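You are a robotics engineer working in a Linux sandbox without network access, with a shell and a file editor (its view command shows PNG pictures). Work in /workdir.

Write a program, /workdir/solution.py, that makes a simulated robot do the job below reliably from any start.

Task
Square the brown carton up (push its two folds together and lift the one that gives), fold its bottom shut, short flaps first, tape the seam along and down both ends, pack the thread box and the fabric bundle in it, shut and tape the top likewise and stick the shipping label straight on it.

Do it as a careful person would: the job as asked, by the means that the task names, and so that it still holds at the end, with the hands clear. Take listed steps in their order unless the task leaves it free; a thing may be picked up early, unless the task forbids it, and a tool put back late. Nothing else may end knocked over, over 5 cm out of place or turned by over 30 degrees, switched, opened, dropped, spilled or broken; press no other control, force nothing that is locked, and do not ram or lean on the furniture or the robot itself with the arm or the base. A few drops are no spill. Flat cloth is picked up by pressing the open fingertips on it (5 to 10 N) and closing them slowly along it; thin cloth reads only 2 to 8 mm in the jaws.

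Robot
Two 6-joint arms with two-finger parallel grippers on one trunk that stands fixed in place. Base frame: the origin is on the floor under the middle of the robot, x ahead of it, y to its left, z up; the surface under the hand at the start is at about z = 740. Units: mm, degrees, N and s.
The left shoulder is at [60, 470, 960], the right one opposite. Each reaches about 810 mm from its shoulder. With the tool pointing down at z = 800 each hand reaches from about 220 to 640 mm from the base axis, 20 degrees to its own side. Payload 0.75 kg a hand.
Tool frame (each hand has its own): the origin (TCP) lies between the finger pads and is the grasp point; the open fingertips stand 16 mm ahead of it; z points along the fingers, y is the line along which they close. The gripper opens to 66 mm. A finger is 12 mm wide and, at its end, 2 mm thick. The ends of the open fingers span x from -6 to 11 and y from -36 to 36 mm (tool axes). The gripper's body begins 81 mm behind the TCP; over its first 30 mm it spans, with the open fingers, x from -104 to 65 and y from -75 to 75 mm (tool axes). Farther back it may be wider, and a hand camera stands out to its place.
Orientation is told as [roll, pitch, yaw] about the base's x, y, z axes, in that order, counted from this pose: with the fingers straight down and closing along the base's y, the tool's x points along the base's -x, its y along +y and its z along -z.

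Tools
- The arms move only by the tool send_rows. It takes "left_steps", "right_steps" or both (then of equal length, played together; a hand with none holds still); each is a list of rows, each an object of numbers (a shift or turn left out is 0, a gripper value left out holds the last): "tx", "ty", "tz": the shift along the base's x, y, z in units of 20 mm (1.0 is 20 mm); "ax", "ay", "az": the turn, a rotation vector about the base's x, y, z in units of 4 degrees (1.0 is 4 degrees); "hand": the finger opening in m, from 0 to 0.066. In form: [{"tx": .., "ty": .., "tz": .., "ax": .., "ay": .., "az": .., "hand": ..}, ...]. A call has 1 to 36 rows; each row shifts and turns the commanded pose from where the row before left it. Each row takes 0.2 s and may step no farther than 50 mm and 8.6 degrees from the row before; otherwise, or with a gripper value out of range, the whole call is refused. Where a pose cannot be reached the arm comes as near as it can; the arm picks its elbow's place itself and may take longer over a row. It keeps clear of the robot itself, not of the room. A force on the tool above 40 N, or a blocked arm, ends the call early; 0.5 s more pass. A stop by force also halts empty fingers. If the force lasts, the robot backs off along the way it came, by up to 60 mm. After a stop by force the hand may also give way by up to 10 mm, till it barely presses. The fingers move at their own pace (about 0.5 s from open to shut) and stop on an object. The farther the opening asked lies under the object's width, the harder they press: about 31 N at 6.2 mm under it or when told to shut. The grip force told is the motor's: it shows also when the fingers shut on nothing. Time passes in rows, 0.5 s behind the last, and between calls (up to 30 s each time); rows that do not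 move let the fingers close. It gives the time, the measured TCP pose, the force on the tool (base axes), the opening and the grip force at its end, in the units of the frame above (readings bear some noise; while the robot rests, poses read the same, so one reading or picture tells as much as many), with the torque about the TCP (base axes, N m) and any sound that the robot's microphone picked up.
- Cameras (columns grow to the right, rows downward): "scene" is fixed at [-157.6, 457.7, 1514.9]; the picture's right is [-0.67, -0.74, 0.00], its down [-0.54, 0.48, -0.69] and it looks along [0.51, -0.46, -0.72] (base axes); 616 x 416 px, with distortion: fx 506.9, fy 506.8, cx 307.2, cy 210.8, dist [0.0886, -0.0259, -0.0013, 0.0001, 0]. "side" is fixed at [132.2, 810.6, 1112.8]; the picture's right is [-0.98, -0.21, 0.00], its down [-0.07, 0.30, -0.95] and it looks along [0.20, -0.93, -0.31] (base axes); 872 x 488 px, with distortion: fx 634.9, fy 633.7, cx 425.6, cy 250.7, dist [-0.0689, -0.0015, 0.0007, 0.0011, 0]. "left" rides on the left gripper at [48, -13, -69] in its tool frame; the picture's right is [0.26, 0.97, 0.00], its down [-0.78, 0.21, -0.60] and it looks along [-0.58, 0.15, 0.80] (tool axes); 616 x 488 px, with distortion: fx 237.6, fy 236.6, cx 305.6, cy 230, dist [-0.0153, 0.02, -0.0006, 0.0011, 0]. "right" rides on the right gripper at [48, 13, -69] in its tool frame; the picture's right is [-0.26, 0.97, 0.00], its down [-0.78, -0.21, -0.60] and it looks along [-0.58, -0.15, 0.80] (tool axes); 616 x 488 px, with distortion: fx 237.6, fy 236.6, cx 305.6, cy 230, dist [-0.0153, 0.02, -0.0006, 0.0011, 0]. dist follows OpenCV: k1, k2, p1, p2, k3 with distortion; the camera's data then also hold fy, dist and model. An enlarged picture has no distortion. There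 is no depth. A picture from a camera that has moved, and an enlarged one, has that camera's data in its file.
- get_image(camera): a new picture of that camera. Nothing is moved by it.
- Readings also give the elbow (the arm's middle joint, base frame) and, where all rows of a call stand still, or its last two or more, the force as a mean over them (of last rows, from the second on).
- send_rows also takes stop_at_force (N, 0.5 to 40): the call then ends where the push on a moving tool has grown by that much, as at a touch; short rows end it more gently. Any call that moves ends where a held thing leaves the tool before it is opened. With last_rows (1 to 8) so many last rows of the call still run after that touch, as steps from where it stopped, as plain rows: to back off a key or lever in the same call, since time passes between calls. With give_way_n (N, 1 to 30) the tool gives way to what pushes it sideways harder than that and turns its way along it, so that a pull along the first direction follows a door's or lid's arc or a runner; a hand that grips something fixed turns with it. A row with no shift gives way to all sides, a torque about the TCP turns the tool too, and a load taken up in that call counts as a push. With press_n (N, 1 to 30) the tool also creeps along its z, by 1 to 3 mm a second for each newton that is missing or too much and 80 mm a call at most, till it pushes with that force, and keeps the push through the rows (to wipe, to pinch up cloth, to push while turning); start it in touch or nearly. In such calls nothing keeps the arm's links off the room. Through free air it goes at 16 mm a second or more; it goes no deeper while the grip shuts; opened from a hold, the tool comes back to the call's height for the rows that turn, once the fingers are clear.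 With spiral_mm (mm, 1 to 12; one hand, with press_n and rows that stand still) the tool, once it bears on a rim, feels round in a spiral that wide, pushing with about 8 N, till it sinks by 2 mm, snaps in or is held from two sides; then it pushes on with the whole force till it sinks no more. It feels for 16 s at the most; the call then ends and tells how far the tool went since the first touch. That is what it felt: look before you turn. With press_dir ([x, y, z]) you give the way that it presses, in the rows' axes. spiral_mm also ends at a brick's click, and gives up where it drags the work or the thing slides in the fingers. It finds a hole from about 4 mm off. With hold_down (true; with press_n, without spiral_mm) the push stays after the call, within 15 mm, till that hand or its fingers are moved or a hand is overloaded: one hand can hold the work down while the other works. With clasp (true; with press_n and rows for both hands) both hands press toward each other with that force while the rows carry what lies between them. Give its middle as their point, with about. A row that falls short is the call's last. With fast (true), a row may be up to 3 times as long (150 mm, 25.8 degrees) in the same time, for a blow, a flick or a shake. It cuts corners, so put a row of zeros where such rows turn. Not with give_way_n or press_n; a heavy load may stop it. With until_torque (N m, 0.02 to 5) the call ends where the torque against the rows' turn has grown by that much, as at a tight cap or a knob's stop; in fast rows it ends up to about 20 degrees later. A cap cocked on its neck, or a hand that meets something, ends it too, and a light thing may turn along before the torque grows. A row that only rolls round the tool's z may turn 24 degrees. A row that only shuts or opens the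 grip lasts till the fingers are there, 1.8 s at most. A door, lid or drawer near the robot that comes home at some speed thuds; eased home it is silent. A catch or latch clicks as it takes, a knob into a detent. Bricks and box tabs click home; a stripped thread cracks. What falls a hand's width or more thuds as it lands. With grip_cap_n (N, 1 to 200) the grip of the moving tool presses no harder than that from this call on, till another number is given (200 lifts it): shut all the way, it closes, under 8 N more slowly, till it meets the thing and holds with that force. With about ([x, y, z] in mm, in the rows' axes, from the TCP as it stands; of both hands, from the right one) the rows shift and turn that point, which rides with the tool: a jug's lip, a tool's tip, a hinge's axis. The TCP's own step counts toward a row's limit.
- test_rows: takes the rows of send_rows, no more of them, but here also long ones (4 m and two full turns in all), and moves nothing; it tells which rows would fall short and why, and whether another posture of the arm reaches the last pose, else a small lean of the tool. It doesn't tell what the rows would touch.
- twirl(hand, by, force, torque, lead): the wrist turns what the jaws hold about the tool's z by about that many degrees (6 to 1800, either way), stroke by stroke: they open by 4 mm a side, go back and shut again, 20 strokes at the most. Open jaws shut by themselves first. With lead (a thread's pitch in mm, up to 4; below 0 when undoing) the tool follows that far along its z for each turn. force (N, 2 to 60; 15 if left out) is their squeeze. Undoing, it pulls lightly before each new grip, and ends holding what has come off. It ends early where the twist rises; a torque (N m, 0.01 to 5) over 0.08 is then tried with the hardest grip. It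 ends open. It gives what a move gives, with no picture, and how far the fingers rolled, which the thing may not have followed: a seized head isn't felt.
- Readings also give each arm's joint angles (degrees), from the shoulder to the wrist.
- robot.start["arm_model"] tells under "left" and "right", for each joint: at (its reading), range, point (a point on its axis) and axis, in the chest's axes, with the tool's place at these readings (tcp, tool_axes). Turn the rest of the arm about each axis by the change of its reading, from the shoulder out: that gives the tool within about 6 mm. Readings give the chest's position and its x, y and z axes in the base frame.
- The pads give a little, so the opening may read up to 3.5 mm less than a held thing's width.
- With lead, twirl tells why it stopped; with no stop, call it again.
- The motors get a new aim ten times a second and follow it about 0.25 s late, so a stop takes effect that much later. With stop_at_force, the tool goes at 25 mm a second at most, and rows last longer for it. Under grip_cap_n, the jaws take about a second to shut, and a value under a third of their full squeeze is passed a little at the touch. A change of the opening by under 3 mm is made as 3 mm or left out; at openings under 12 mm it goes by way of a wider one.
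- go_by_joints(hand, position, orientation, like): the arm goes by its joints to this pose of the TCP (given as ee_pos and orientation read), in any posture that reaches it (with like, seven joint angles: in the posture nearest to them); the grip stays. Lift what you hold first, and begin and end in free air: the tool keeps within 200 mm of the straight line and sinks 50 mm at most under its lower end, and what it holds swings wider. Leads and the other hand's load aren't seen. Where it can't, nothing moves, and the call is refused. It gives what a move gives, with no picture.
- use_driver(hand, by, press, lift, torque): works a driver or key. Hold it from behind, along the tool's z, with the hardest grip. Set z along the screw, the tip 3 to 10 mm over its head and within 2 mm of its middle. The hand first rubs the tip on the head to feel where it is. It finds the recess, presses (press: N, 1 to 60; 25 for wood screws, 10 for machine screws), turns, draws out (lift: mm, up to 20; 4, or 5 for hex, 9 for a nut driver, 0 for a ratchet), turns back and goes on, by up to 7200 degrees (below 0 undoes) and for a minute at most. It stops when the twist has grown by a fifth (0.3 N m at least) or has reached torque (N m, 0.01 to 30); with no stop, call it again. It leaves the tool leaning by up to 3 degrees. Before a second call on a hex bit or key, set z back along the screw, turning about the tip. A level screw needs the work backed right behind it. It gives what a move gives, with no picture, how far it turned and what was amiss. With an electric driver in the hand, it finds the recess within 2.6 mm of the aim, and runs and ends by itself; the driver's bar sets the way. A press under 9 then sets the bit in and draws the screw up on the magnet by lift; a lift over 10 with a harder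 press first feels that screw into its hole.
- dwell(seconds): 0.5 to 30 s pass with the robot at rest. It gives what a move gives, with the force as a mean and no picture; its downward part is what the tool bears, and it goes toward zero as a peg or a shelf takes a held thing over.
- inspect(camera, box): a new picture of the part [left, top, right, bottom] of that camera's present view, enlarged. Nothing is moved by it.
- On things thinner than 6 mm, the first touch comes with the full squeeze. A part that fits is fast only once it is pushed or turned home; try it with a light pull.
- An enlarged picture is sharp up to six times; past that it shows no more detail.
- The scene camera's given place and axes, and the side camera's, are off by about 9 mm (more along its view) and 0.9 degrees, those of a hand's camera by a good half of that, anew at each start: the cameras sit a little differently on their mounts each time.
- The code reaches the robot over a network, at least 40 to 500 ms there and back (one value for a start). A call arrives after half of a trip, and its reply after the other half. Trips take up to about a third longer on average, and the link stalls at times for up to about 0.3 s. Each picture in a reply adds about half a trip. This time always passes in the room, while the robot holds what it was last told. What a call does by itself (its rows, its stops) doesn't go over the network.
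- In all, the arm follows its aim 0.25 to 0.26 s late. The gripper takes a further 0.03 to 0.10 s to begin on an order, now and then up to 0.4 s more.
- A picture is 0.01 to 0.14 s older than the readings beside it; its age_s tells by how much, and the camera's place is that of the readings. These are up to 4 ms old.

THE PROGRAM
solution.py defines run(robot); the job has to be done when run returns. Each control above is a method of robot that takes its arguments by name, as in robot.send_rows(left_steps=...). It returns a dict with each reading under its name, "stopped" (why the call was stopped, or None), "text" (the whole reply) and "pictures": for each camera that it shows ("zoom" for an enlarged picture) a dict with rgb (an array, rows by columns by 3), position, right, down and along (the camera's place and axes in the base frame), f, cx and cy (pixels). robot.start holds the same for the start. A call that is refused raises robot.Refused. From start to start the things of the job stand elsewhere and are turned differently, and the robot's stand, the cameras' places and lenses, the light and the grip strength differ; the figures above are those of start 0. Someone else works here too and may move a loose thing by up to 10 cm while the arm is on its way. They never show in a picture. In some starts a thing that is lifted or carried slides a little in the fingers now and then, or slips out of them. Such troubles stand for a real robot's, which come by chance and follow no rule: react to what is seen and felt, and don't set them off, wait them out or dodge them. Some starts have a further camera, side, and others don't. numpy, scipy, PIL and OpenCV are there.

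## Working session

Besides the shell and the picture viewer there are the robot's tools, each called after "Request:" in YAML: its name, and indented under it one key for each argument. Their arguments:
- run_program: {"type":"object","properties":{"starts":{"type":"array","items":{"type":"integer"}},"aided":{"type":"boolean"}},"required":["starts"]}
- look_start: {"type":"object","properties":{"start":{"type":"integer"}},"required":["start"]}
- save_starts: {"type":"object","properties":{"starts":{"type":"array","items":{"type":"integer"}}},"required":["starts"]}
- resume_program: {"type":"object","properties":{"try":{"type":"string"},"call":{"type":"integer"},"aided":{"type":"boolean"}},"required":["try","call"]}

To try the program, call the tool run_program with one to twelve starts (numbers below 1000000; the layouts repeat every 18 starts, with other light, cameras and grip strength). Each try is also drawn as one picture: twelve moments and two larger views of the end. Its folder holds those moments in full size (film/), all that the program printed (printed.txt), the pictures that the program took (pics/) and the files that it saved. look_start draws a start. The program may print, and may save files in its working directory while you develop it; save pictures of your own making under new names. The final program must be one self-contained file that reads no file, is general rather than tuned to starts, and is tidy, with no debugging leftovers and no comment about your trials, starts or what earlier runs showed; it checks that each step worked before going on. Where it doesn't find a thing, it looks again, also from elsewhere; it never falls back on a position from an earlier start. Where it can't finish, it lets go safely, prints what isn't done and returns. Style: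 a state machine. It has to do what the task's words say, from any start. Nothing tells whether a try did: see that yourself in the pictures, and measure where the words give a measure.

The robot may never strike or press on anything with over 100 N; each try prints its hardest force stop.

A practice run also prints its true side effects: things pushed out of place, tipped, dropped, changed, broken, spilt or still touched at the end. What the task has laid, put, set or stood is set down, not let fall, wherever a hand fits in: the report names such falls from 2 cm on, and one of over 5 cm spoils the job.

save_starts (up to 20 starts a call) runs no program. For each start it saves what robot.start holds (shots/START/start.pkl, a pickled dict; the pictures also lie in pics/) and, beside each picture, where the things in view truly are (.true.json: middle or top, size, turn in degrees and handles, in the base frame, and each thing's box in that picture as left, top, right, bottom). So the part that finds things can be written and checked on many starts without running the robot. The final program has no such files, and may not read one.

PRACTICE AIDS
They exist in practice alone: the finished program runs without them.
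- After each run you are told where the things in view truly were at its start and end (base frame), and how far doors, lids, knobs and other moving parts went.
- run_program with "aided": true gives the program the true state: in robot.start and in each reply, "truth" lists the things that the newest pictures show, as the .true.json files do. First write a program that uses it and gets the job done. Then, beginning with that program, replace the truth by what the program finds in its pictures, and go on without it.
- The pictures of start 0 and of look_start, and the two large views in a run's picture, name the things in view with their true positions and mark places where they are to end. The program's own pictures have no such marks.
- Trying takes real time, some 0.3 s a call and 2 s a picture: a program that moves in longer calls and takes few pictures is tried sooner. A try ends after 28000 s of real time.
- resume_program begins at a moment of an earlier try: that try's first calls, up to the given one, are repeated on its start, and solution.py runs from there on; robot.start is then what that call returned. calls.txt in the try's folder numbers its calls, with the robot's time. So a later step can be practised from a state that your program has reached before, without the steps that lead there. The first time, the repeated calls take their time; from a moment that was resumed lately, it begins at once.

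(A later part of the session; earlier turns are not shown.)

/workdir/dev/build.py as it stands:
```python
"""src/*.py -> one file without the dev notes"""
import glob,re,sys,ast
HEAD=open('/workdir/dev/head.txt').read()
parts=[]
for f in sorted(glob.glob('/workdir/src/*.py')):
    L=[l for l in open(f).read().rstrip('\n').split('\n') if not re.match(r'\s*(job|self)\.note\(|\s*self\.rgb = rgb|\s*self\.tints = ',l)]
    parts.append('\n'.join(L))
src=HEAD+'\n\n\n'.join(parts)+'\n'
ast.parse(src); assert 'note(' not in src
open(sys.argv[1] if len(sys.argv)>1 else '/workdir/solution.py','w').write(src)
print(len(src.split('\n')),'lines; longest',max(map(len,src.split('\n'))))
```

View /tmp/a.png

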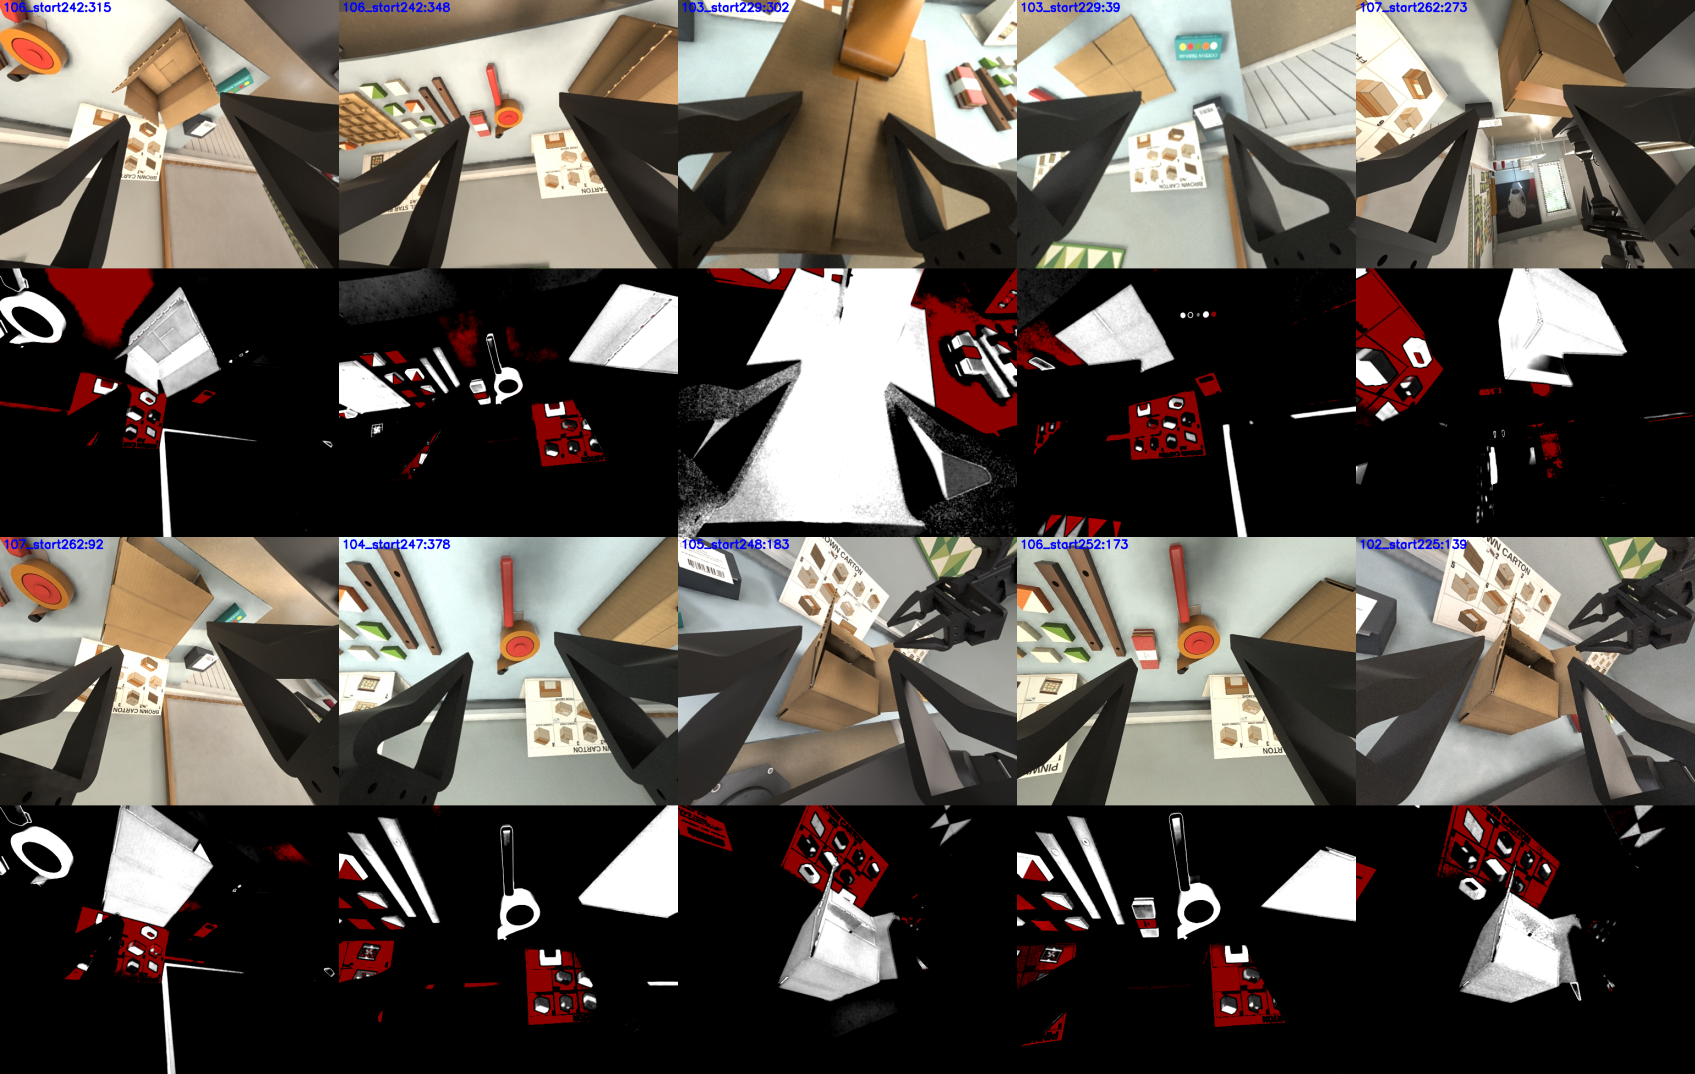

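```bash
cd /workdir && python3 dev/build.py && python3 dev/lint.py solution.py; diff good_107.py solution.py; rm -rf src_108; cp -r src src_108; cp solution.py cand_108.py; grep -nE "note\(|open\(|truth|imwrite|TODO|trial[^s ]|earlier run" solution.py | head
```

```text
2123 lines; longest 125
never read: ['_', '__call__', '__init__', '__matmul__', 'run', 'score']
candidates unused {'score'}
undefined: ['trouble']
long: []
669c669,671
<         self.colours = {"brown": np.maximum(ramp(warmth, 0.28, 0.55), 0.68 * pale) * ramp(redness, 0.85, 0.65),
---
>         burnt_out = ramp(np.minimum(red, green), 5.52, 5.55)
>         perhaps_brown = np.maximum(0.68 * pale, 0.55 * burnt_out)
>         self.colours = {"brown": np.maximum(ramp(warmth, 0.28, 0.55), perhaps_brown) * ramp(redness, 0.85, 0.65),
1327a1330,1332
>     def widest():
>         return min(job.flaps["right"], -32)
> 
1335c1340
<         return job.box @ right_flap_push(job.flaps["right"], -25).shifted((0, -50, height))
---
>         return job.box @ right_flap_push(widest(), -25).shifted((0, -50, height))
1339c1344
<     first, angles = job.flaps["left"], job.flaps
---
>     first = job.flaps["left"]
1356c1361
<            for a in np.linspace(angles["right"], 85, 14)]
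---
>            for a in np.linspace(widest(), 85, 14)]
833:            values = max(trials, key=lambda trial: self.judge(trial)[0])
1021:    def shows_open(self, name):
1120:def snap_open(job):
1416:    job.must(not job.eyes.shows_open("right"), "the right flap stands open")
```

Request:
run_program:
  starts: [266,267,268,269,270,271,272,273,274,275,276,277]

```text
start 266: the program ran to its end; ended at 1316 s after 684 calls; force stops 0; side effects: none; picture: runs/108_start266/film.png
truly, at the start (base frame, mm): brown carton middle [379.0, 52.0, 742.0], turned -75.0 degrees; thread box middle [523.0, 310.0, 762.0], turned -128.0 degrees; brown carton inside top [335.0, 40.0, 818.0], turned -75.0 degrees; fabric bundle middle [493.0, -507.0, 759.0], turned 6.0 degrees; shipping label middle [662.0, 246.0, 815.0], turned -72.0 degrees; brown carton back bottom flap middle [331.0, -116.0, 751.0], turned to 0.0 degrees (shut 90.0, open 0.0); brown carton front bottom flap middle [293.0, 29.0, 742.0], turned to 0.0 degrees (shut 90.0, open 0.0); brown carton left bottom flap middle [289.0, 59.0, 748.0], turned to 0.0 degrees (shut 90.0, open 0.0); brown carton back wall middle [417.0, -93.0, 751.0], turned to 178.0 degrees (shut 90.0, open 0.0); brown carton left wall middle [371.0, 81.0, 748.0], turned to 2.0 degrees (shut 90.0, open 0.0); brown carton back top flap middle [503.0, -71.0, 751.0], turned to 0.0 degrees (shut 90.0, open 0.0); brown carton front top flap middle [464.0, 74.0, 742.0], turned to 0.0 degrees (shut 90.0, open 0.0); brown carton left top flap middle [453.0, 102.0, 748.0], turned to 0.0 degrees (shut 90.0, open 0.0)
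truly, at the end (base frame, mm): brown carton middle [395.0, -114.0, 792.0], turned 160.0 degrees; thread box middle [398.0, -80.0, 769.0], turned 160.0 degrees; brown carton inside top [421.0, -42.0, 748.0], turned 160.0 degrees; fabric bundle middle [436.0, 1.0, 766.0], turned -21.0 degrees; shipping label middle [662.0, 246.0, 815.0], turned -72.0 degrees; brown carton right top flap middle [358.0, -21.0, 839.0], turned to 90.0 degrees (shut 90.0, open 0.0); brown carton front top flap middle [408.0, -78.0, 843.0], turned to 90.3 degrees (shut 90.0, open 0.0); brown carton left top flap middle [488.0, -65.0, 839.0], turned to 90.0 degrees (shut 90.0, open 0.0); brown carton back top flap middle [438.0, -7.0, 843.0], turned to 90.3 degrees (shut 90.0, open 0.0); brown carton right wall middle [322.0, -6.0, 792.0], turned to 91.8 degrees (shut 90.0, open 0.0); brown carton left wall middle [523.0, -79.0, 792.0], turned to 91.8 degrees (shut 90.0, open 0.0); brown carton back wall middle [451.0, 29.0, 792.0], turned to 88.2 degrees (shut 90.0, open 0.0); brown carton front bottom flap middle [408.0, -78.0, 742.0], turned to 90.0 degrees (shut 90.0, open 0.0); brown carton back bottom flap middle [438.0, -7.0, 742.0], turned to 90.0 degrees (shut 90.0, open 0.0); brown carton left bottom flap middle [488.0, -65.0, 745.0], turned to 89.7 degrees (shut 90.0, open 0.0); red tape gun middle [452.0, -344.0, 769.0], turned 4.0 degrees
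truly, parts that move: brown carton back bottom flap turns from 90 (shut) to 0 (open) degrees: 0 at the start, -47.9 to 90.3 on the way, 90 at the end; brown carton front bottom flap turns from 90 (shut) to 0 (open) degrees: 0 at the start, -71.1 to 90.3 on the way, 90 at the end; brown carton left bottom flap turns from 90 (shut) to 0 (open) degrees: 0 at the start, -19.2 to 131.2 on the way, 89.7 at the end; brown carton back wall turns from 90 (shut) to 0 (open) degrees: 178 at the start, 45 to 178 on the way, 88.2 at the end; brown carton left wall turns from 90 (shut) to 0 (open) degrees: 2 at the start, 2 to 135 on the way, 91.8 at the end; brown carton back top flap turns from 90 (shut) to 0 (open) degrees: 0 at the start, -49 to 90.3 on the way, 90.3 at the end; brown carton front top flap turns from 90 (shut) to 0 (open) degrees: 0 at the start, -70.7 to 90.3 on the way, 90.3 at the end; brown carton left top flap turns from 90 (shut) to 0 (open) degrees: 0 at the start, 0 to 117.7 on the way, 90 at the end
hand_over: the right flap stands open
line_up_gun: the roller is not seen over the seam
line_up_gun: the roller is not seen over the seam
line_up_gun: the roller is not seen over the seam
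line_up_gun: the roller is not seen over the seam
line_up_gun: the roller is not seen over the seam
hand_over: tried too often
Not done: the top is not shut and taped; the label is not stuck on

start 267: the program ran to its end; ended at 1043 s after 466 calls; force stops 0; side effects: none; picture: runs/108_start267/film.png
truly, at the start (base frame, mm): brown carton middle [432.0, 51.0, 742.0], turned -117.0 degrees; thread box middle [324.0, 261.0, 762.0], turned -130.0 degrees; brown carton inside top [392.0, 71.0, 818.0], turned -117.0 degrees; fabric bundle middle [543.0, -447.0, 759.0], turned 0.0 degrees; shipping label middle [607.0, 291.0, 815.0], turned -71.0 degrees; brown carton left bottom flap middle [369.0, 116.0, 748.0], turned to 0.0 degrees (shut 90.0, open 0.0); brown carton front bottom flap middle [352.0, 91.0, 742.0], turned to 0.0 degrees (shut 90.0, open 0.0); brown carton left wall middle [445.0, 78.0, 748.0], turned to 2.0 degrees (shut 90.0, open 0.0); brown carton back wall middle [364.0, -83.0, 751.0], turned to 178.0 degrees (shut 90.0, open 0.0); brown carton back bottom flap middle [285.0, -44.0, 751.0], turned to 0.0 degrees (shut 90.0, open 0.0); brown carton right bottom flap middle [275.0, -72.0, 744.0], turned to -0.0 degrees (shut 90.0, open 0.0); brown carton back top flap middle [444.0, -123.0, 751.0], turned to 0.0 degrees (shut 90.0, open 0.0); brown carton left top flap middle [521.0, 40.0, 748.0], turned to 0.0 degrees (shut 90.0, open 0.0); brown carton front top flap middle [511.0, 11.0, 742.0], turned to 0.0 degrees (shut 90.0, open 0.0); label feeder middle [631.0, 299.0, 777.0], turned -71.0 degrees; red tape gun middle [451.0, -321.0, 769.0], turned 6.0 degrees
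truly, at the end (base frame, mm): brown carton middle [417.0, -104.0, 792.0], turned 170.0 degrees; thread box middle [420.0, -74.0, 769.0], turned 171.0 degrees; brown carton inside top [431.0, -28.0, 748.0], turned 170.0 degrees; fabric bundle middle [438.0, 11.0, 766.0], turned -11.0 degrees; shipping label middle [439.0, -3.0, 845.0], turned -101.0 degrees; brown carton right top flap middle [365.0, -18.0, 839.0], turned to 90.0 degrees (shut 90.0, open 0.0); brown carton front top flap middle [424.0, -66.0, 843.0], turned to 90.1 degrees (shut 90.0, open 0.0); brown carton back top flap middle [442.0, 9.0, 843.0], turned to 90.3 degrees (shut 90.0, open 0.0); brown carton right wall middle [328.0, -10.0, 792.0], turned to 91.7 degrees (shut 90.0, open 0.0); brown carton left top flap middle [501.0, -40.0, 839.0], turned to 90.0 degrees (shut 90.0, open 0.0); brown carton back wall middle [449.0, 47.0, 792.0], turned to 88.3 degrees (shut 90.0, open 0.0); brown carton right bottom flap middle [365.0, -18.0, 745.0], turned to 89.7 degrees (shut 90.0, open 0.0); brown carton front bottom flap middle [424.0, -66.0, 742.0], turned to 90.0 degrees (shut 90.0, open 0.0); brown carton back bottom flap middle [442.0, 9.0, 742.0], turned to 90.0 degrees (shut 90.0, open 0.0); brown carton left wall middle [538.0, -47.0, 792.0], turned to 91.7 degrees (shut 90.0, open 0.0)
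truly, parts that move: brown carton left bottom flap turns from 90 (shut) to 0 (open) degrees: 0 at the start, -17.5 to 137.5 on the way, 89.7 at the end; brown carton front bottom flap turns from 90 (shut) to 0 (open) degrees: 0 at the start, -70.7 to 90.3 on the way, 90 at the end; brown carton left wall turns from 90 (shut) to 0 (open) degrees: 2 at the start, 2 to 135 on the way, 91.7 at the end; brown carton back wall turns from 90 (shut) to 0 (open) degrees: 178 at the start, 45 to 178 on the way, 88.3 at the end; brown carton back bottom flap turns from 90 (shut) to 0 (open) degrees: 0 at the start, -49.7 to 90.3 on the way, 90 at the end; brown carton right bottom flap turns from 90 (shut) to 0 (open) degrees: -0 at the start, -17.6 to 131.3 on the way, 89.7 at the end; brown carton back top flap turns from 90 (shut) to 0 (open) degrees: 0 at the start, -49.3 to 90.4 on the way, 90.3 at the end; brown carton left top flap turns from 90 (shut) to 0 (open) degrees: 0 at the start, 0 to 122.2 on the way, 90 at the end
Done.

start 268: the program ran to its end; ended at 838 s after 432 calls; force stops 0; side effects: none; picture: runs/108_start268/film.png
truly, at the start (base frame, mm): brown carton middle [395.0, 10.0, 742.0], turned -90.0 degrees; thread box middle [334.0, 281.0, 762.0], turned -111.0 degrees; brown carton inside top [350.0, 10.0, 818.0], turned -90.0 degrees; fabric bundle middle [534.0, -509.0, 759.0], turned 7.0 degrees; shipping label middle [535.0, 275.0, 815.0], turned -90.0 degrees; brown carton back bottom flap middle [306.0, -140.0, 751.0], turned to 0.0 degrees (shut 90.0, open 0.0); brown carton back wall middle [395.0, -140.0, 751.0], turned to 178.0 degrees (shut 90.0, open 0.0); brown carton right bottom flap middle [310.0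, -170.0, 744.0], turned to -0.0 degrees (shut 90.0, open 0.0); brown carton right wall middle [395.0, -170.0, 744.0], turned to 2.0 degrees (shut 90.0, open 0.0); brown carton front bottom flap middle [306.0, 10.0, 742.0], turned to 0.0 degrees (shut 90.0, open 0.0); brown carton back top flap middle [484.0, -140.0, 751.0], turned to 0.0 degrees (shut 90.0, open 0.0); brown carton left bottom flap middle [310.0, 40.0, 748.0], turned to 0.0 degrees (shut 90.0, open 0.0); brown carton left wall middle [395.0, 40.0, 748.0], turned to 2.0 degrees (shut 90.0, open 0.0); brown carton right top flap middle [480.0, -170.0, 744.0], turned to -0.0 degrees (shut 90.0, open 0.0); brown carton front top flap middle [484.0, 10.0, 742.0], turned to 0.0 degrees (shut 90.0, open 0.0); brown carton left top flap middle [480.0, 40.0, 748.0], turned to 0.0 degrees (shut 90.0, open 0.0)
truly, at the end (base frame, mm): brown carton middle [410.0, -113.0, 792.0], turned 165.0 degrees; thread box middle [381.0, -67.0, 769.0], turned -15.0 degrees; brown carton inside top [430.0, -39.0, 748.0], turned 165.0 degrees; fabric bundle middle [402.0, -8.0, 766.0], turned -21.0 degrees; shipping label middle [445.0, -15.0, 845.0], turned -105.0 degrees; brown carton right top flap middle [365.0, -23.0, 839.0], turned to 90.0 degrees (shut 90.0, open 0.0); brown carton front top flap middle [420.0, -76.0, 843.0], turned to 90.2 degrees (shut 90.0, open 0.0); brown carton back top flap middle [444.0, -2.0, 843.0], turned to 90.3 degrees (shut 90.0, open 0.0); brown carton right wall middle [329.0, -12.0, 792.0], turned to 91.7 degrees (shut 90.0, open 0.0); brown carton left top flap middle [499.0, -55.0, 839.0], turned to 90.0 degrees (shut 90.0, open 0.0); brown carton back wall middle [454.0, 35.0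, 792.0], turned to 88.3 degrees (shut 90.0, open 0.0); brown carton front bottom flap middle [420.0, -76.0, 742.0], turned to 90.0 degrees (shut 90.0, open 0.0); brown carton left wall middle [535.0, -66.0, 792.0], turned to 91.7 degrees (shut 90.0, open 0.0); brown carton back bottom flap middle [444.0, -2.0, 742.0], turned to 90.0 degrees (shut 90.0, open 0.0); brown carton left bottom flap middle [499.0, -55.0, 745.0], turned to 89.7 degrees (shut 90.0, open 0.0)
truly, parts that move: brown carton back bottom flap turns from 90 (shut) to 0 (open) degrees: 0 at the start, -48.5 to 90.3 on the way, 90 at the end; brown carton back wall turns from 90 (shut) to 0 (open) degrees: 178 at the start, 45 to 178 on the way, 88.3 at the end; brown carton right bottom flap turns from 90 (shut) to 0 (open) degrees: -0 at the start, -19.8 to 137.1 on the way, 89.7 at the end; brown carton right wall turns from 90 (shut) to 0 (open) degrees: 2 at the start, 2 to 135 on the way, 91.7 at the end; brown carton front bottom flap turns from 90 (shut) to 0 (open) degrees: 0 at the start, -71.9 to 90.3 on the way, 90 at the end; brown carton back top flap turns from 90 (shut) to 0 (open) degrees: 0 at the start, -47.8 to 90.3 on the way, 90.3 at the end; brown carton left bottom flap turns from 90 (shut) to 0 (open) degrees: 0 at the start, -14.6 to 130.7 on the way, 89.7 at the end; brown carton left wall turns from 90 (shut) to 0 (open) degrees: 2 at the start, 2 to 135 on the way, 91.7 at the end
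Done.

start 269: the program ran to its end; ended at 909 s after 454 calls; force stops 0; side effects: none; picture: runs/108_start269/film.png
truly, at the start (base frame, mm): brown carton middle [445.0, 10.0, 742.0], turned -90.0 degrees; thread box middle [356.0, 289.0, 762.0], turned 165.0 degrees; brown carton inside top [400.0, 10.0, 818.0], turned -90.0 degrees; fabric bundle middle [565.0, -490.0, 759.0], turned 2.0 degrees; shipping label middle [585.0, 275.0, 815.0], turned -90.0 degrees; brown carton back bottom flap middle [356.0, -140.0, 751.0], turned to 0.0 degrees (shut 90.0, open 0.0); brown carton right bottom flap middle [360.0, -170.0, 744.0], turned to -0.0 degrees (shut 90.0, open 0.0); brown carton back wall middle [445.0, -140.0, 751.0], turned to 178.0 degrees (shut 90.0, open 0.0); brown carton right wall middle [445.0, -170.0, 744.0], turned to 2.0 degrees (shut 90.0, open 0.0); brown carton front bottom flap middle [356.0, 10.0, 742.0], turned to 0.0 degrees (shut 90.0, open 0.0); brown carton left bottom flap middle [360.0, 40.0, 748.0], turned to 0.0 degrees (shut 90.0, open 0.0); brown carton back top flap middle [534.0, -140.0, 751.0], turned to 0.0 degrees (shut 90.0, open 0.0); brown carton left wall middle [445.0, 40.0, 748.0], turned to 2.0 degrees (shut 90.0, open 0.0); red tape gun middle [474.0, -366.0, 769.0], turned 10.0 degrees; brown carton front top flap middle [534.0, 10.0, 742.0], turned to 0.0 degrees (shut 90.0, open 0.0); brown carton left top flap middle [530.0, 40.0, 748.0], turned to 0.0 degrees (shut 90.0, open 0.0)
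truly, at the end (base frame, mm): brown carton middle [411.0, -120.0, 792.0], turned 166.0 degrees; thread box middle [419.0, -90.0, 769.0], turned 168.0 degrees; brown carton inside top [430.0, -45.0, 748.0], turned 166.0 degrees; fabric bundle middle [440.0, -2.0, 766.0], turned -15.0 degrees; shipping label middle [445.0, -19.0, 845.0], turned -104.0 degrees; brown carton right top flap middle [366.0, -30.0, 839.0], turned to 90.0 degrees (shut 90.0, open 0.0); brown carton front top flap middle [421.0, -83.0, 843.0], turned to 90.1 degrees (shut 90.0, open 0.0); brown carton back top flap middle [444.0, -9.0, 843.0], turned to 90.3 degrees (shut 90.0, open 0.0); brown carton right wall middle [329.0, -19.0, 792.0], turned to 91.7 degrees (shut 90.0, open 0.0); brown carton left top flap middle [499.0, -61.0, 839.0], turned to 90.0 degrees (shut 90.0, open 0.0); brown carton back wall middle [454.0, 28.0, 792.0], turned to 88.3 degrees (shut 90.0, open 0.0); brown carton right bottom flap middle [366.0, -30.0, 745.0], turned to 89.7 degrees (shut 90.0, open 0.0); brown carton front bottom flap middle [421.0, -83.0, 742.0], turned to 90.0 degrees (shut 90.0, open 0.0); brown carton left wall middle [536.0, -72.0, 792.0], turned to 91.7 degrees (shut 90.0, open 0.0); brown carton back bottom flap middle [444.0, -9.0, 742.0], turned to 90.0 degrees (shut 90.0, open 0.0)
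truly, parts that move: brown carton back bottom flap turns from 90 (shut) to 0 (open) degrees: 0 at the start, -48.9 to 90.3 on the way, 90 at the end; brown carton right bottom flap turns from 90 (shut) to 0 (open) degrees: -0 at the start, -15.9 to 136.8 on the way, 89.7 at the end; brown carton back wall turns from 90 (shut) to 0 (open) degrees: 178 at the start, 45 to 178 on the way, 88.3 at the end; brown carton right wall turns from 90 (shut) to 0 (open) degrees: 2 at the start, 2 to 135 on the way, 91.7 at the end; brown carton front bottom flap turns from 90 (shut) to 0 (open) degrees: 0 at the start, -72.3 to 90.3 on the way, 90 at the end; brown carton left bottom flap turns from 90 (shut) to 0 (open) degrees: 0 at the start, -18.6 to 132.9 on the way, 89.7 at the end; brown carton back top flap turns from 90 (shut) to 0 (open) degrees: 0 at the start, -49.1 to 90.3 on the way, 90.3 at the end; brown carton left wall turns from 90 (shut) to 0 (open) degrees: 2 at the start, 2 to 135 on the way, 91.7 at the end
Done.

start 270: the program ran to its end; ended at 1005 s after 467 calls; force stops 0; side effects: none; picture: runs/108_start270/film.png
truly, at the start (base frame, mm): brown carton middle [345.0, 10.0, 742.0], turned -90.0 degrees; thread box middle [261.0, 295.0, 762.0], turned -78.0 degrees; brown carton inside top [300.0, 10.0, 818.0], turned -90.0 degrees; fabric bundle middle [465.0, -490.0, 759.0], turned 2.0 degrees; shipping label middle [485.0, 275.0, 815.0], turned -90.0 degrees; brown carton back wall middle [345.0, -140.0, 751.0], turned to 178.0 degrees (shut 90.0, open 0.0); brown carton back bottom flap middle [256.0, -140.0, 751.0], turned to 0.0 degrees (shut 90.0, open 0.0); brown carton back top flap middle [434.0,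 -140.0, 751.0], turned to 0.0 degrees (shut 90.0, open 0.0); brown carton left wall middle [345.0, 40.0, 748.0], turned to 2.0 degrees (shut 90.0, open 0.0); brown carton left bottom flap middle [260.0, 40.0, 748.0], turned to 0.0 degrees (shut 90.0, open 0.0); brown carton left top flap middle [430.0, 40.0, 748.0], turned to 0.0 degrees (shut 90.0, open 0.0); brown carton front bottom flap middle [256.0, 10.0, 742.0], turned to 0.0 degrees (shut 90.0, open 0.0); brown carton front top flap middle [434.0, 10.0, 742.0], turned to 0.0 degrees (shut 90.0, open 0.0); red tape gun middle [374.0, -366.0, 769.0], turned 10.0 degrees; label feeder middle [511.0, 275.0, 777.0], turned -90.0 degrees; leaflet middle [704.0, -65.0, 873.0], turned -90.0 degrees
truly, at the end (base frame, mm): brown carton middle [406.0, -108.0, 792.0], turned 159.0 degrees; thread box middle [410.0, -74.0, 769.0], turned -20.0 degrees; brown carton inside top [433.0, -37.0, 748.0], turned 159.0 degrees; fabric bundle middle [445.0, 8.0, 766.0], turned -21.0 degrees; shipping label middle [447.0, -9.0, 845.0], turned -111.0 degrees; brown carton right top flap middle [370.0, -14.0, 839.0], turned to 90.0 degrees (shut 90.0, open 0.0); brown carton front top flap middle [419.0, -73.0, 843.0], turned to 90.1 degrees (shut 90.0, open 0.0); brown carton back top flap middle [451.0, -2.0, 843.0], turned to 90.3 degrees (shut 90.0, open 0.0); brown carton right wall middle [335.0, 0.0, 792.0], turned to 91.7 degrees (shut 90.0, open 0.0); brown carton left top flap middle [500.0, -60.0, 839.0], turned to 90.0 degrees (shut 90.0, open 0.0); brown carton back wall middle [464.0, 34.0, 792.0], turned to 88.3 degrees (shut 90.0, open 0.0); brown carton front bottom flap middle [419.0, -73.0, 742.0], turned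 to 90.0 degrees (shut 90.0, open 0.0); brown carton left wall middle [535.0, -75.0, 792.0], turned to 91.7 degrees (shut 90.0, open 0.0); brown carton back bottom flap middle [451.0, -2.0, 742.0], turned to 90.0 degrees (shut 90.0, open 0.0); red tape gun middle [367.0, -368.0, 769.0], turned 5.0 degrees
truly, parts that move: brown carton back wall turns from 90 (shut) to 0 (open) degrees: 178 at the start, 45 to 178 on the way, 88.3 at the end; brown carton back bottom flap turns from 90 (shut) to 0 (open) degrees: 0 at the start, -50.5 to 90.3 on the way, 90 at the end; brown carton back top flap turns from 90 (shut) to 0 (open) degrees: 0 at the start, -48.9 to 90.3 on the way, 90.3 at the end; brown carton left wall turns from 90 (shut) to 0 (open) degrees: 2 at the start, 2 to 135 on the way, 91.7 at the end; brown carton left bottom flap turns from 90 (shut) to 0 (open) degrees: 0 at the start, -19.5 to 129.5 on the way, 89.7 at the end; brown carton left top flap turns from 90 (shut) to 0 (open) degrees: 0 at the start, 0 to 116.7 on the way, 90 at the end; brown carton front bottom flap turns from 90 (shut) to 0 (open) degrees: 0 at the start, -69.7 to 90.3 on the way, 90 at the end; brown carton front top flap turns from 90 (shut) to 0 (open) degrees: 0 at the start, -70.7 to 90.3 on the way, 90.1 at the end
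pack: the thread box is no longer where it was
Done.

start 271: the program ran to its end; ended at 993 s after 452 calls; force stops 1, the hardest at 44 N; side effects: none; picture: runs/108_start271/film.png
truly, at the start (base frame, mm): brown carton middle [485.0, -9.0, 742.0], turned -106.0 degrees; thread box middle [454.0, 324.0, 762.0], turned 162.0 degrees; brown carton inside top [442.0, 4.0, 818.0], turned -106.0 degrees; fabric bundle middle [552.0, -442.0, 759.0], turned -10.0 degrees; shipping label middle [647.0, 343.0, 815.0], turned -94.0 degrees; brown carton back bottom flap middle [357.0, -127.0, 751.0], turned to 0.0 degrees (shut 90.0, open 0.0); brown carton back wall middle [443.0, -153.0, 751.0], turned to 178.0 degrees (shut 90.0, open 0.0); brown carton front bottom flap middle [400.0, 16.0, 742.0], turned to 0.0 degrees (shut 90.0, open 0.0); brown carton left bottom flap middle [412.0, 44.0, 748.0], turned to 0.0 degrees (shut 90.0, open 0.0); brown carton left wall middle [494.0, 20.0, 748.0], turned to 2.0 degrees (shut 90.0, open 0.0); brown carton back top flap middle [528.0, -178.0, 751.0], turned to 0.0 degrees (shut 90.0, open 0.0); brown carton front top flap middle [570.0, -34.0, 742.0], turned to 0.0 degrees (shut 90.0, open 0.0); brown carton left top flap middle [575.0, -4.0, 748.0], turned to 0.0 degrees (shut 90.0, open 0.0); red tape gun middle [596.0, -310.0, 769.0], turned 0.0 degrees
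truly, at the end (base frame, mm): brown carton middle [443.0, -102.0, 792.0], turned 172.0 degrees; thread box middle [425.0, -71.0, 773.0], turned 174.0 degrees; brown carton inside top [455.0, -26.0, 748.0], turned 172.0 degrees; fabric bundle middle [456.0, 16.0, 766.0], turned -10.0 degrees; shipping label middle [463.0, 0.0, 845.0], turned -98.0 degrees; brown carton right top flap middle [389.0, -17.0, 839.0], turned to 90.0 degrees (shut 90.0, open 0.0); brown carton front top flap middle [449.0, -64.0, 843.0], turned to 90.2 degrees (shut 90.0, open 0.0); brown carton back top flap middle [465.0, 12.0, 843.0], turned to 90.3 degrees (shut 90.0, open 0.0); brown carton right wall middle [351.0, -10.0, 792.0], turned to 91.7 degrees (shut 90.0, open 0.0); brown carton left top flap middle [525.0, -35.0, 839.0], turned to 90.0 degrees (shut 90.0, open 0.0); brown carton back wall middle [470.0, 50.0, 792.0], turned to 88.3 degrees (shut 90.0, open 0.0); brown carton front bottom flap middle [449.0, -64.0, 742.0], turned to 90.0 degrees (shut 90.0, open 0.0); brown carton back bottom flap middle [465.0, 12.0, 742.0], turned to 90.0 degrees (shut 90.0, open 0.0); brown carton left wall middle [563.0, -41.0, 792.0], turned to 91.7 degrees (shut 90.0, open 0.0)
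truly, parts that move: brown carton back bottom flap turns from 90 (shut) to 0 (open) degrees: 0 at the start, -49.3 to 90.3 on the way, 90 at the end; brown carton back wall turns from 90 (shut) to 0 (open) degrees: 178 at the start, 45 to 178 on the way, 88.3 at the end; brown carton front bottom flap turns from 90 (shut) to 0 (open) degrees: 0 at the start, -71.5 to 90.3 on the way, 90 at the end; brown carton left bottom flap turns from 90 (shut) to 0 (open) degrees: 0 at the start, -16.1 to 129.3 on the way, 89.7 at the end; brown carton left wall turns from 90 (shut) to 0 (open) degrees: 2 at the start, 2 to 135 on the way, 91.7 at the end; brown carton back top flap turns from 90 (shut) to 0 (open) degrees: 0 at the start, -47.8 to 90.3 on the way, 90.3 at the end; brown carton front top flap turns from 90 (shut) to 0 (open) degrees: 0 at the start, -70 to 90.3 on the way, 90.2 at the end; brown carton left top flap turns from 90 (shut) to 0 (open) degrees: 0 at the start, 0 to 120.9 on the way, 90 at the end
Done.

start 272: the program ran to its end; ended at 904 s after 449 calls; force stops 0; side effects: none; picture: runs/108_start272/film.png
truly, at the start (base frame, mm): brown carton middle [448.0, 53.0, 742.0], turned -91.0 degrees; thread box middle [337.0, 265.0, 762.0], turned -45.0 degrees; brown carton inside top [404.0, 53.0, 818.0], turned -91.0 degrees; fabric bundle middle [489.0, -447.0, 759.0], turned 2.0 degrees; shipping label middle [485.0, 263.0, 815.0], turned -56.0 degrees; brown carton back bottom flap middle [358.0, -96.0, 751.0], turned to 0.0 degrees (shut 90.0, open 0.0); brown carton right bottom flap middle [362.0, -126.0, 744.0], turned to -0.0 degrees (shut 90.0, open 0.0); brown carton back wall middle [447.0, -97.0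, 751.0], turned to 178.0 degrees (shut 90.0, open 0.0); label feeder middle [507.0, 278.0, 777.0], turned -56.0 degrees; brown carton right wall middle [447.0, -127.0, 744.0], turned to 2.0 degrees (shut 90.0, open 0.0); brown carton front bottom flap middle [360.0, 54.0, 742.0], turned to 0.0 degrees (shut 90.0, open 0.0); brown carton left bottom flap middle [364.0, 84.0, 748.0], turned to 0.0 degrees (shut 90.0, open 0.0); brown carton left wall middle [449.0, 83.0, 748.0], turned to 2.0 degrees (shut 90.0, open 0.0); brown carton back top flap middle [536.0, -98.0, 751.0], turned to 0.0 degrees (shut 90.0, open 0.0); brown carton right top flap middle [532.0, -128.0, 744.0], turned to -0.0 degrees (shut 90.0, open 0.0); brown carton left top flap middle [534.0, 82.0, 748.0], turned to 0.0 degrees (shut 90.0, open 0.0)
truly, at the end (base frame, mm): brown carton middle [393.0, -116.0, 792.0], turned 161.0 degrees; thread box middle [402.0, -86.0, 769.0], turned -17.0 degrees; brown carton inside top [418.0, -43.0, 748.0], turned 161.0 degrees; fabric bundle middle [428.0, -2.0, 766.0], turned -22.0 degrees; shipping label middle [437.0, -20.0, 845.0], turned -111.0 degrees; brown carton right top flap middle [355.0, -22.0, 839.0], turned to 90.0 degrees (shut 90.0, open 0.0); brown carton front top flap middle [406.0, -79.0, 843.0], turned to 90.1 degrees (shut 90.0, open 0.0); brown carton back top flap middle [435.0, -8.0, 843.0], turned to 90.3 degrees (shut 90.0, open 0.0); brown carton right wall middle [319.0, -9.0, 792.0], turned to 91.7 degrees (shut 90.0, open 0.0); brown carton left top flap middle [486.0, -65.0, 839.0], turned to 90.0 degrees (shut 90.0, open 0.0); brown carton back wall middle [448.0, 28.0, 792.0], turned to 88.3 degrees (shut 90.0,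 open 0.0); brown carton right bottom flap middle [355.0, -22.0, 745.0], turned to 89.7 degrees (shut 90.0, open 0.0); brown carton front bottom flap middle [406.0, -79.0, 742.0], turned to 90.0 degrees (shut 90.0, open 0.0); brown carton left wall middle [521.0, -79.0, 792.0], turned to 91.7 degrees (shut 90.0, open 0.0); brown carton back bottom flap middle [435.0, -8.0, 742.0], turned to 90.0 degrees (shut 90.0, open 0.0); brown carton left bottom flap middle [486.0, -65.0, 745.0], turned to 89.7 degrees (shut 90.0, open 0.0)
truly, parts that move: brown carton back bottom flap turns from 90 (shut) to 0 (open) degrees: 0 at the start, -49.5 to 90.3 on the way, 90 at the end; brown carton right bottom flap turns from 90 (shut) to 0 (open) degrees: -0 at the start, -16.4 to 131.6 on the way, 89.7 at the end; brown carton back wall turns from 90 (shut) to 0 (open) degrees: 178 at the start, 45 to 178 on the way, 88.3 at the end; brown carton right wall turns from 90 (shut) to 0 (open) degrees: 2 at the start, 2 to 135 on the way, 91.7 at the end; brown carton front bottom flap turns from 90 (shut) to 0 (open) degrees: 0 at the start, -71.6 to 90.3 on the way, 90 at the end; brown carton left bottom flap turns from 90 (shut) to 0 (open) degrees: 0 at the start, -18.4 to 133 on the way, 89.7 at the end; brown carton left wall turns from 90 (shut) to 0 (open) degrees: 2 at the start, 2 to 135 on the way, 91.7 at the end; brown carton back top flap turns from 90 (shut) to 0 (open) degrees: 0 at the start, -49.1 to 90.4 on the way, 90.3 at the end
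Done.

start 273: the program ran to its end; ended at 870 s after 466 calls; force stops 0; side effects: none; picture: runs/108_start273/film.png
truly, at the start (base frame, mm): brown carton middle [362.0, -12.0, 742.0], turned -86.0 degrees; thread box middle [416.0, 289.0, 762.0], turned -97.0 degrees; brown carton inside top [318.0, -15.0, 818.0], turned -86.0 degrees; fabric bundle middle [650.0, -484.0, 759.0], turned 5.0 degrees; shipping label middle [605.0, 284.0, 815.0], turned -114.0 degrees; brown carton back wall middle [372.0, -162.0, 751.0], turned to 178.0 degrees (shut 90.0, open 0.0); brown carton back top flap middle [460.0, -156.0, 751.0], turned to 0.0 degrees (shut 90.0, open 0.0); brown carton back bottom flap middle [283.0, -167.0, 751.0], turned to 0.0 degrees (shut 90.0, open 0.0); red tape gun middle [473.0, -332.0, 769.0], turned -14.0 degrees; brown carton left wall middle [360.0, 18.0, 748.0], turned to 2.0 degrees (shut 90.0, open 0.0); brown carton left bottom flap middle [275.0, 13.0, 748.0], turned to 0.0 degrees (shut 90.0, open 0.0); brown carton front top flap middle [451.0, -6.0, 742.0], turned to 0.0 degrees (shut 90.0, open 0.0); brown carton front bottom flap middle [273.0, -18.0, 742.0], turned to 0.0 degrees (shut 90.0, open 0.0); brown carton left top flap middle [445.0, 23.0, 748.0], turned to 0.0 degrees (shut 90.0, open 0.0); leaflet middle [768.0, -150.0, 873.0], turned -88.0 degrees; label feeder middle [629.0, 273.0, 777.0], turned -114.0 degrees
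truly, at the end (base frame, mm): brown carton middle [428.0, -109.0, 792.0], turned 168.0 degrees; thread box middle [429.0, -79.0, 769.0], turned -12.0 degrees; brown carton inside top [444.0, -34.0, 748.0], turned 168.0 degrees; fabric bundle middle [450.0, 7.0, 766.0], turned -14.0 degrees; shipping label middle [451.0, -10.0, 845.0], turned -103.0 degrees; brown carton right top flap middle [379.0, -21.0, 839.0], turned to 90.0 degrees (shut 90.0, open 0.0); brown carton front top flap middle [436.0, -72.0, 843.0], turned to 90.2 degrees (shut 90.0, open 0.0); brown carton back top flap middle [457.0, 2.0, 843.0], turned to 90.3 degrees (shut 90.0, open 0.0); brown carton right wall middle [342.0, -12.0, 792.0], turned to 91.7 degrees (shut 90.0, open 0.0); brown carton left top flap middle [514.0, -49.0, 839.0], turned to 90.0 degrees (shut 90.0, open 0.0); brown carton back wall middle [465.0, 40.0, 792.0], turned to 88.3 degrees (shut 90.0, open 0.0); brown carton front bottom flap middle [436.0, -72.0, 742.0], turned to 90.0 degrees (shut 90.0, open 0.0); brown carton back bottom flap middle [457.0, 2.0, 742.0], turned to 90.0 degrees (shut 90.0, open 0.0); brown carton left wall middle [551.0, -58.0, 792.0], turned to 91.7 degrees (shut 90.0, open 0.0)
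truly, parts that move: brown carton back wall turns from 90 (shut) to 0 (open) degrees: 178 at the start, 45 to 178 on the way, 88.3 at the end; brown carton back top flap turns from 90 (shut) to 0 (open) degrees: 0 at the start, -47.9 to 90.3 on the way, 90.3 at the end; brown carton back bottom flap turns from 90 (shut) to 0 (open) degrees: 0 at the start, -48.6 to 90.3 on the way, 90 at the end; brown carton left wall turns from 90 (shut) to 0 (open) degrees: 2 at the start, 2 to 135 on the way, 91.7 at the end; brown carton left bottom flap turns from 90 (shut) to 0 (open) degrees: 0 at the start, -18 to 135 on the way, 89.7 at the end; brown carton front top flap turns from 90 (shut) to 0 (open) degrees: 0 at the start, -70 to 90.3 on the way, 90.2 at the end; brown carton front bottom flap turns from 90 (shut) to 0 (open) degrees: 0 at the start, -71.3 to 90.3 on the way, 90 at the end; brown carton left top flap turns from 90 (shut) to 0 (open) degrees: 0 at the start, 0 to 115.4 on the way, 90 at the end
Done.

start 274: the program ran to its end; ended at 929 s after 467 calls; force stops 1, the hardest at 47 N; side effects: none; picture: runs/108_start274/film.png
truly, at the start (base frame, mm): brown carton middle [479.0, -21.0, 742.0], turned -91.0 degrees; thread box middle [401.0, 275.0, 762.0], turned -87.0 degrees; brown carton inside top [434.0, -19.0, 818.0], turned -91.0 degrees; fabric bundle middle [572.0, -504.0, 759.0], turned 0.0 degrees; shipping label middle [614.0, 278.0, 815.0], turned -100.0 degrees; brown carton left bottom flap middle [395.0, 12.0, 748.0], turned to 0.0 degrees (shut 90.0, open 0.0); brown carton front bottom flap middle [390.0, -18.0, 742.0], turned to 0.0 degrees (shut 90.0, open 0.0); brown carton back bottom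 flap middle [386.0, -168.0, 751.0], turned to 0.0 degrees (shut 90.0, open 0.0); brown carton right bottom flap middle [389.0, -198.0, 744.0], turned to -0.0 degrees (shut 90.0, open 0.0); brown carton left wall middle [480.0, 10.0, 748.0], turned to 2.0 degrees (shut 90.0, open 0.0); brown carton back wall middle [475.0, -170.0, 751.0], turned to 178.0 degrees (shut 90.0, open 0.0); brown carton right wall middle [474.0, -201.0, 744.0], turned to 2.0 degrees (shut 90.0, open 0.0); brown carton left top flap middle [564.0, 7.0, 748.0], turned to 0.0 degrees (shut 90.0, open 0.0); red tape gun middle [452.0, -366.0, 769.0], turned 9.0 degrees; brown carton front top flap middle [568.0, -23.0, 742.0], turned to 0.0 degrees (shut 90.0, open 0.0); brown carton back top flap middle [564.0, -173.0, 751.0], turned to 0.0 degrees (shut 90.0, open 0.0)
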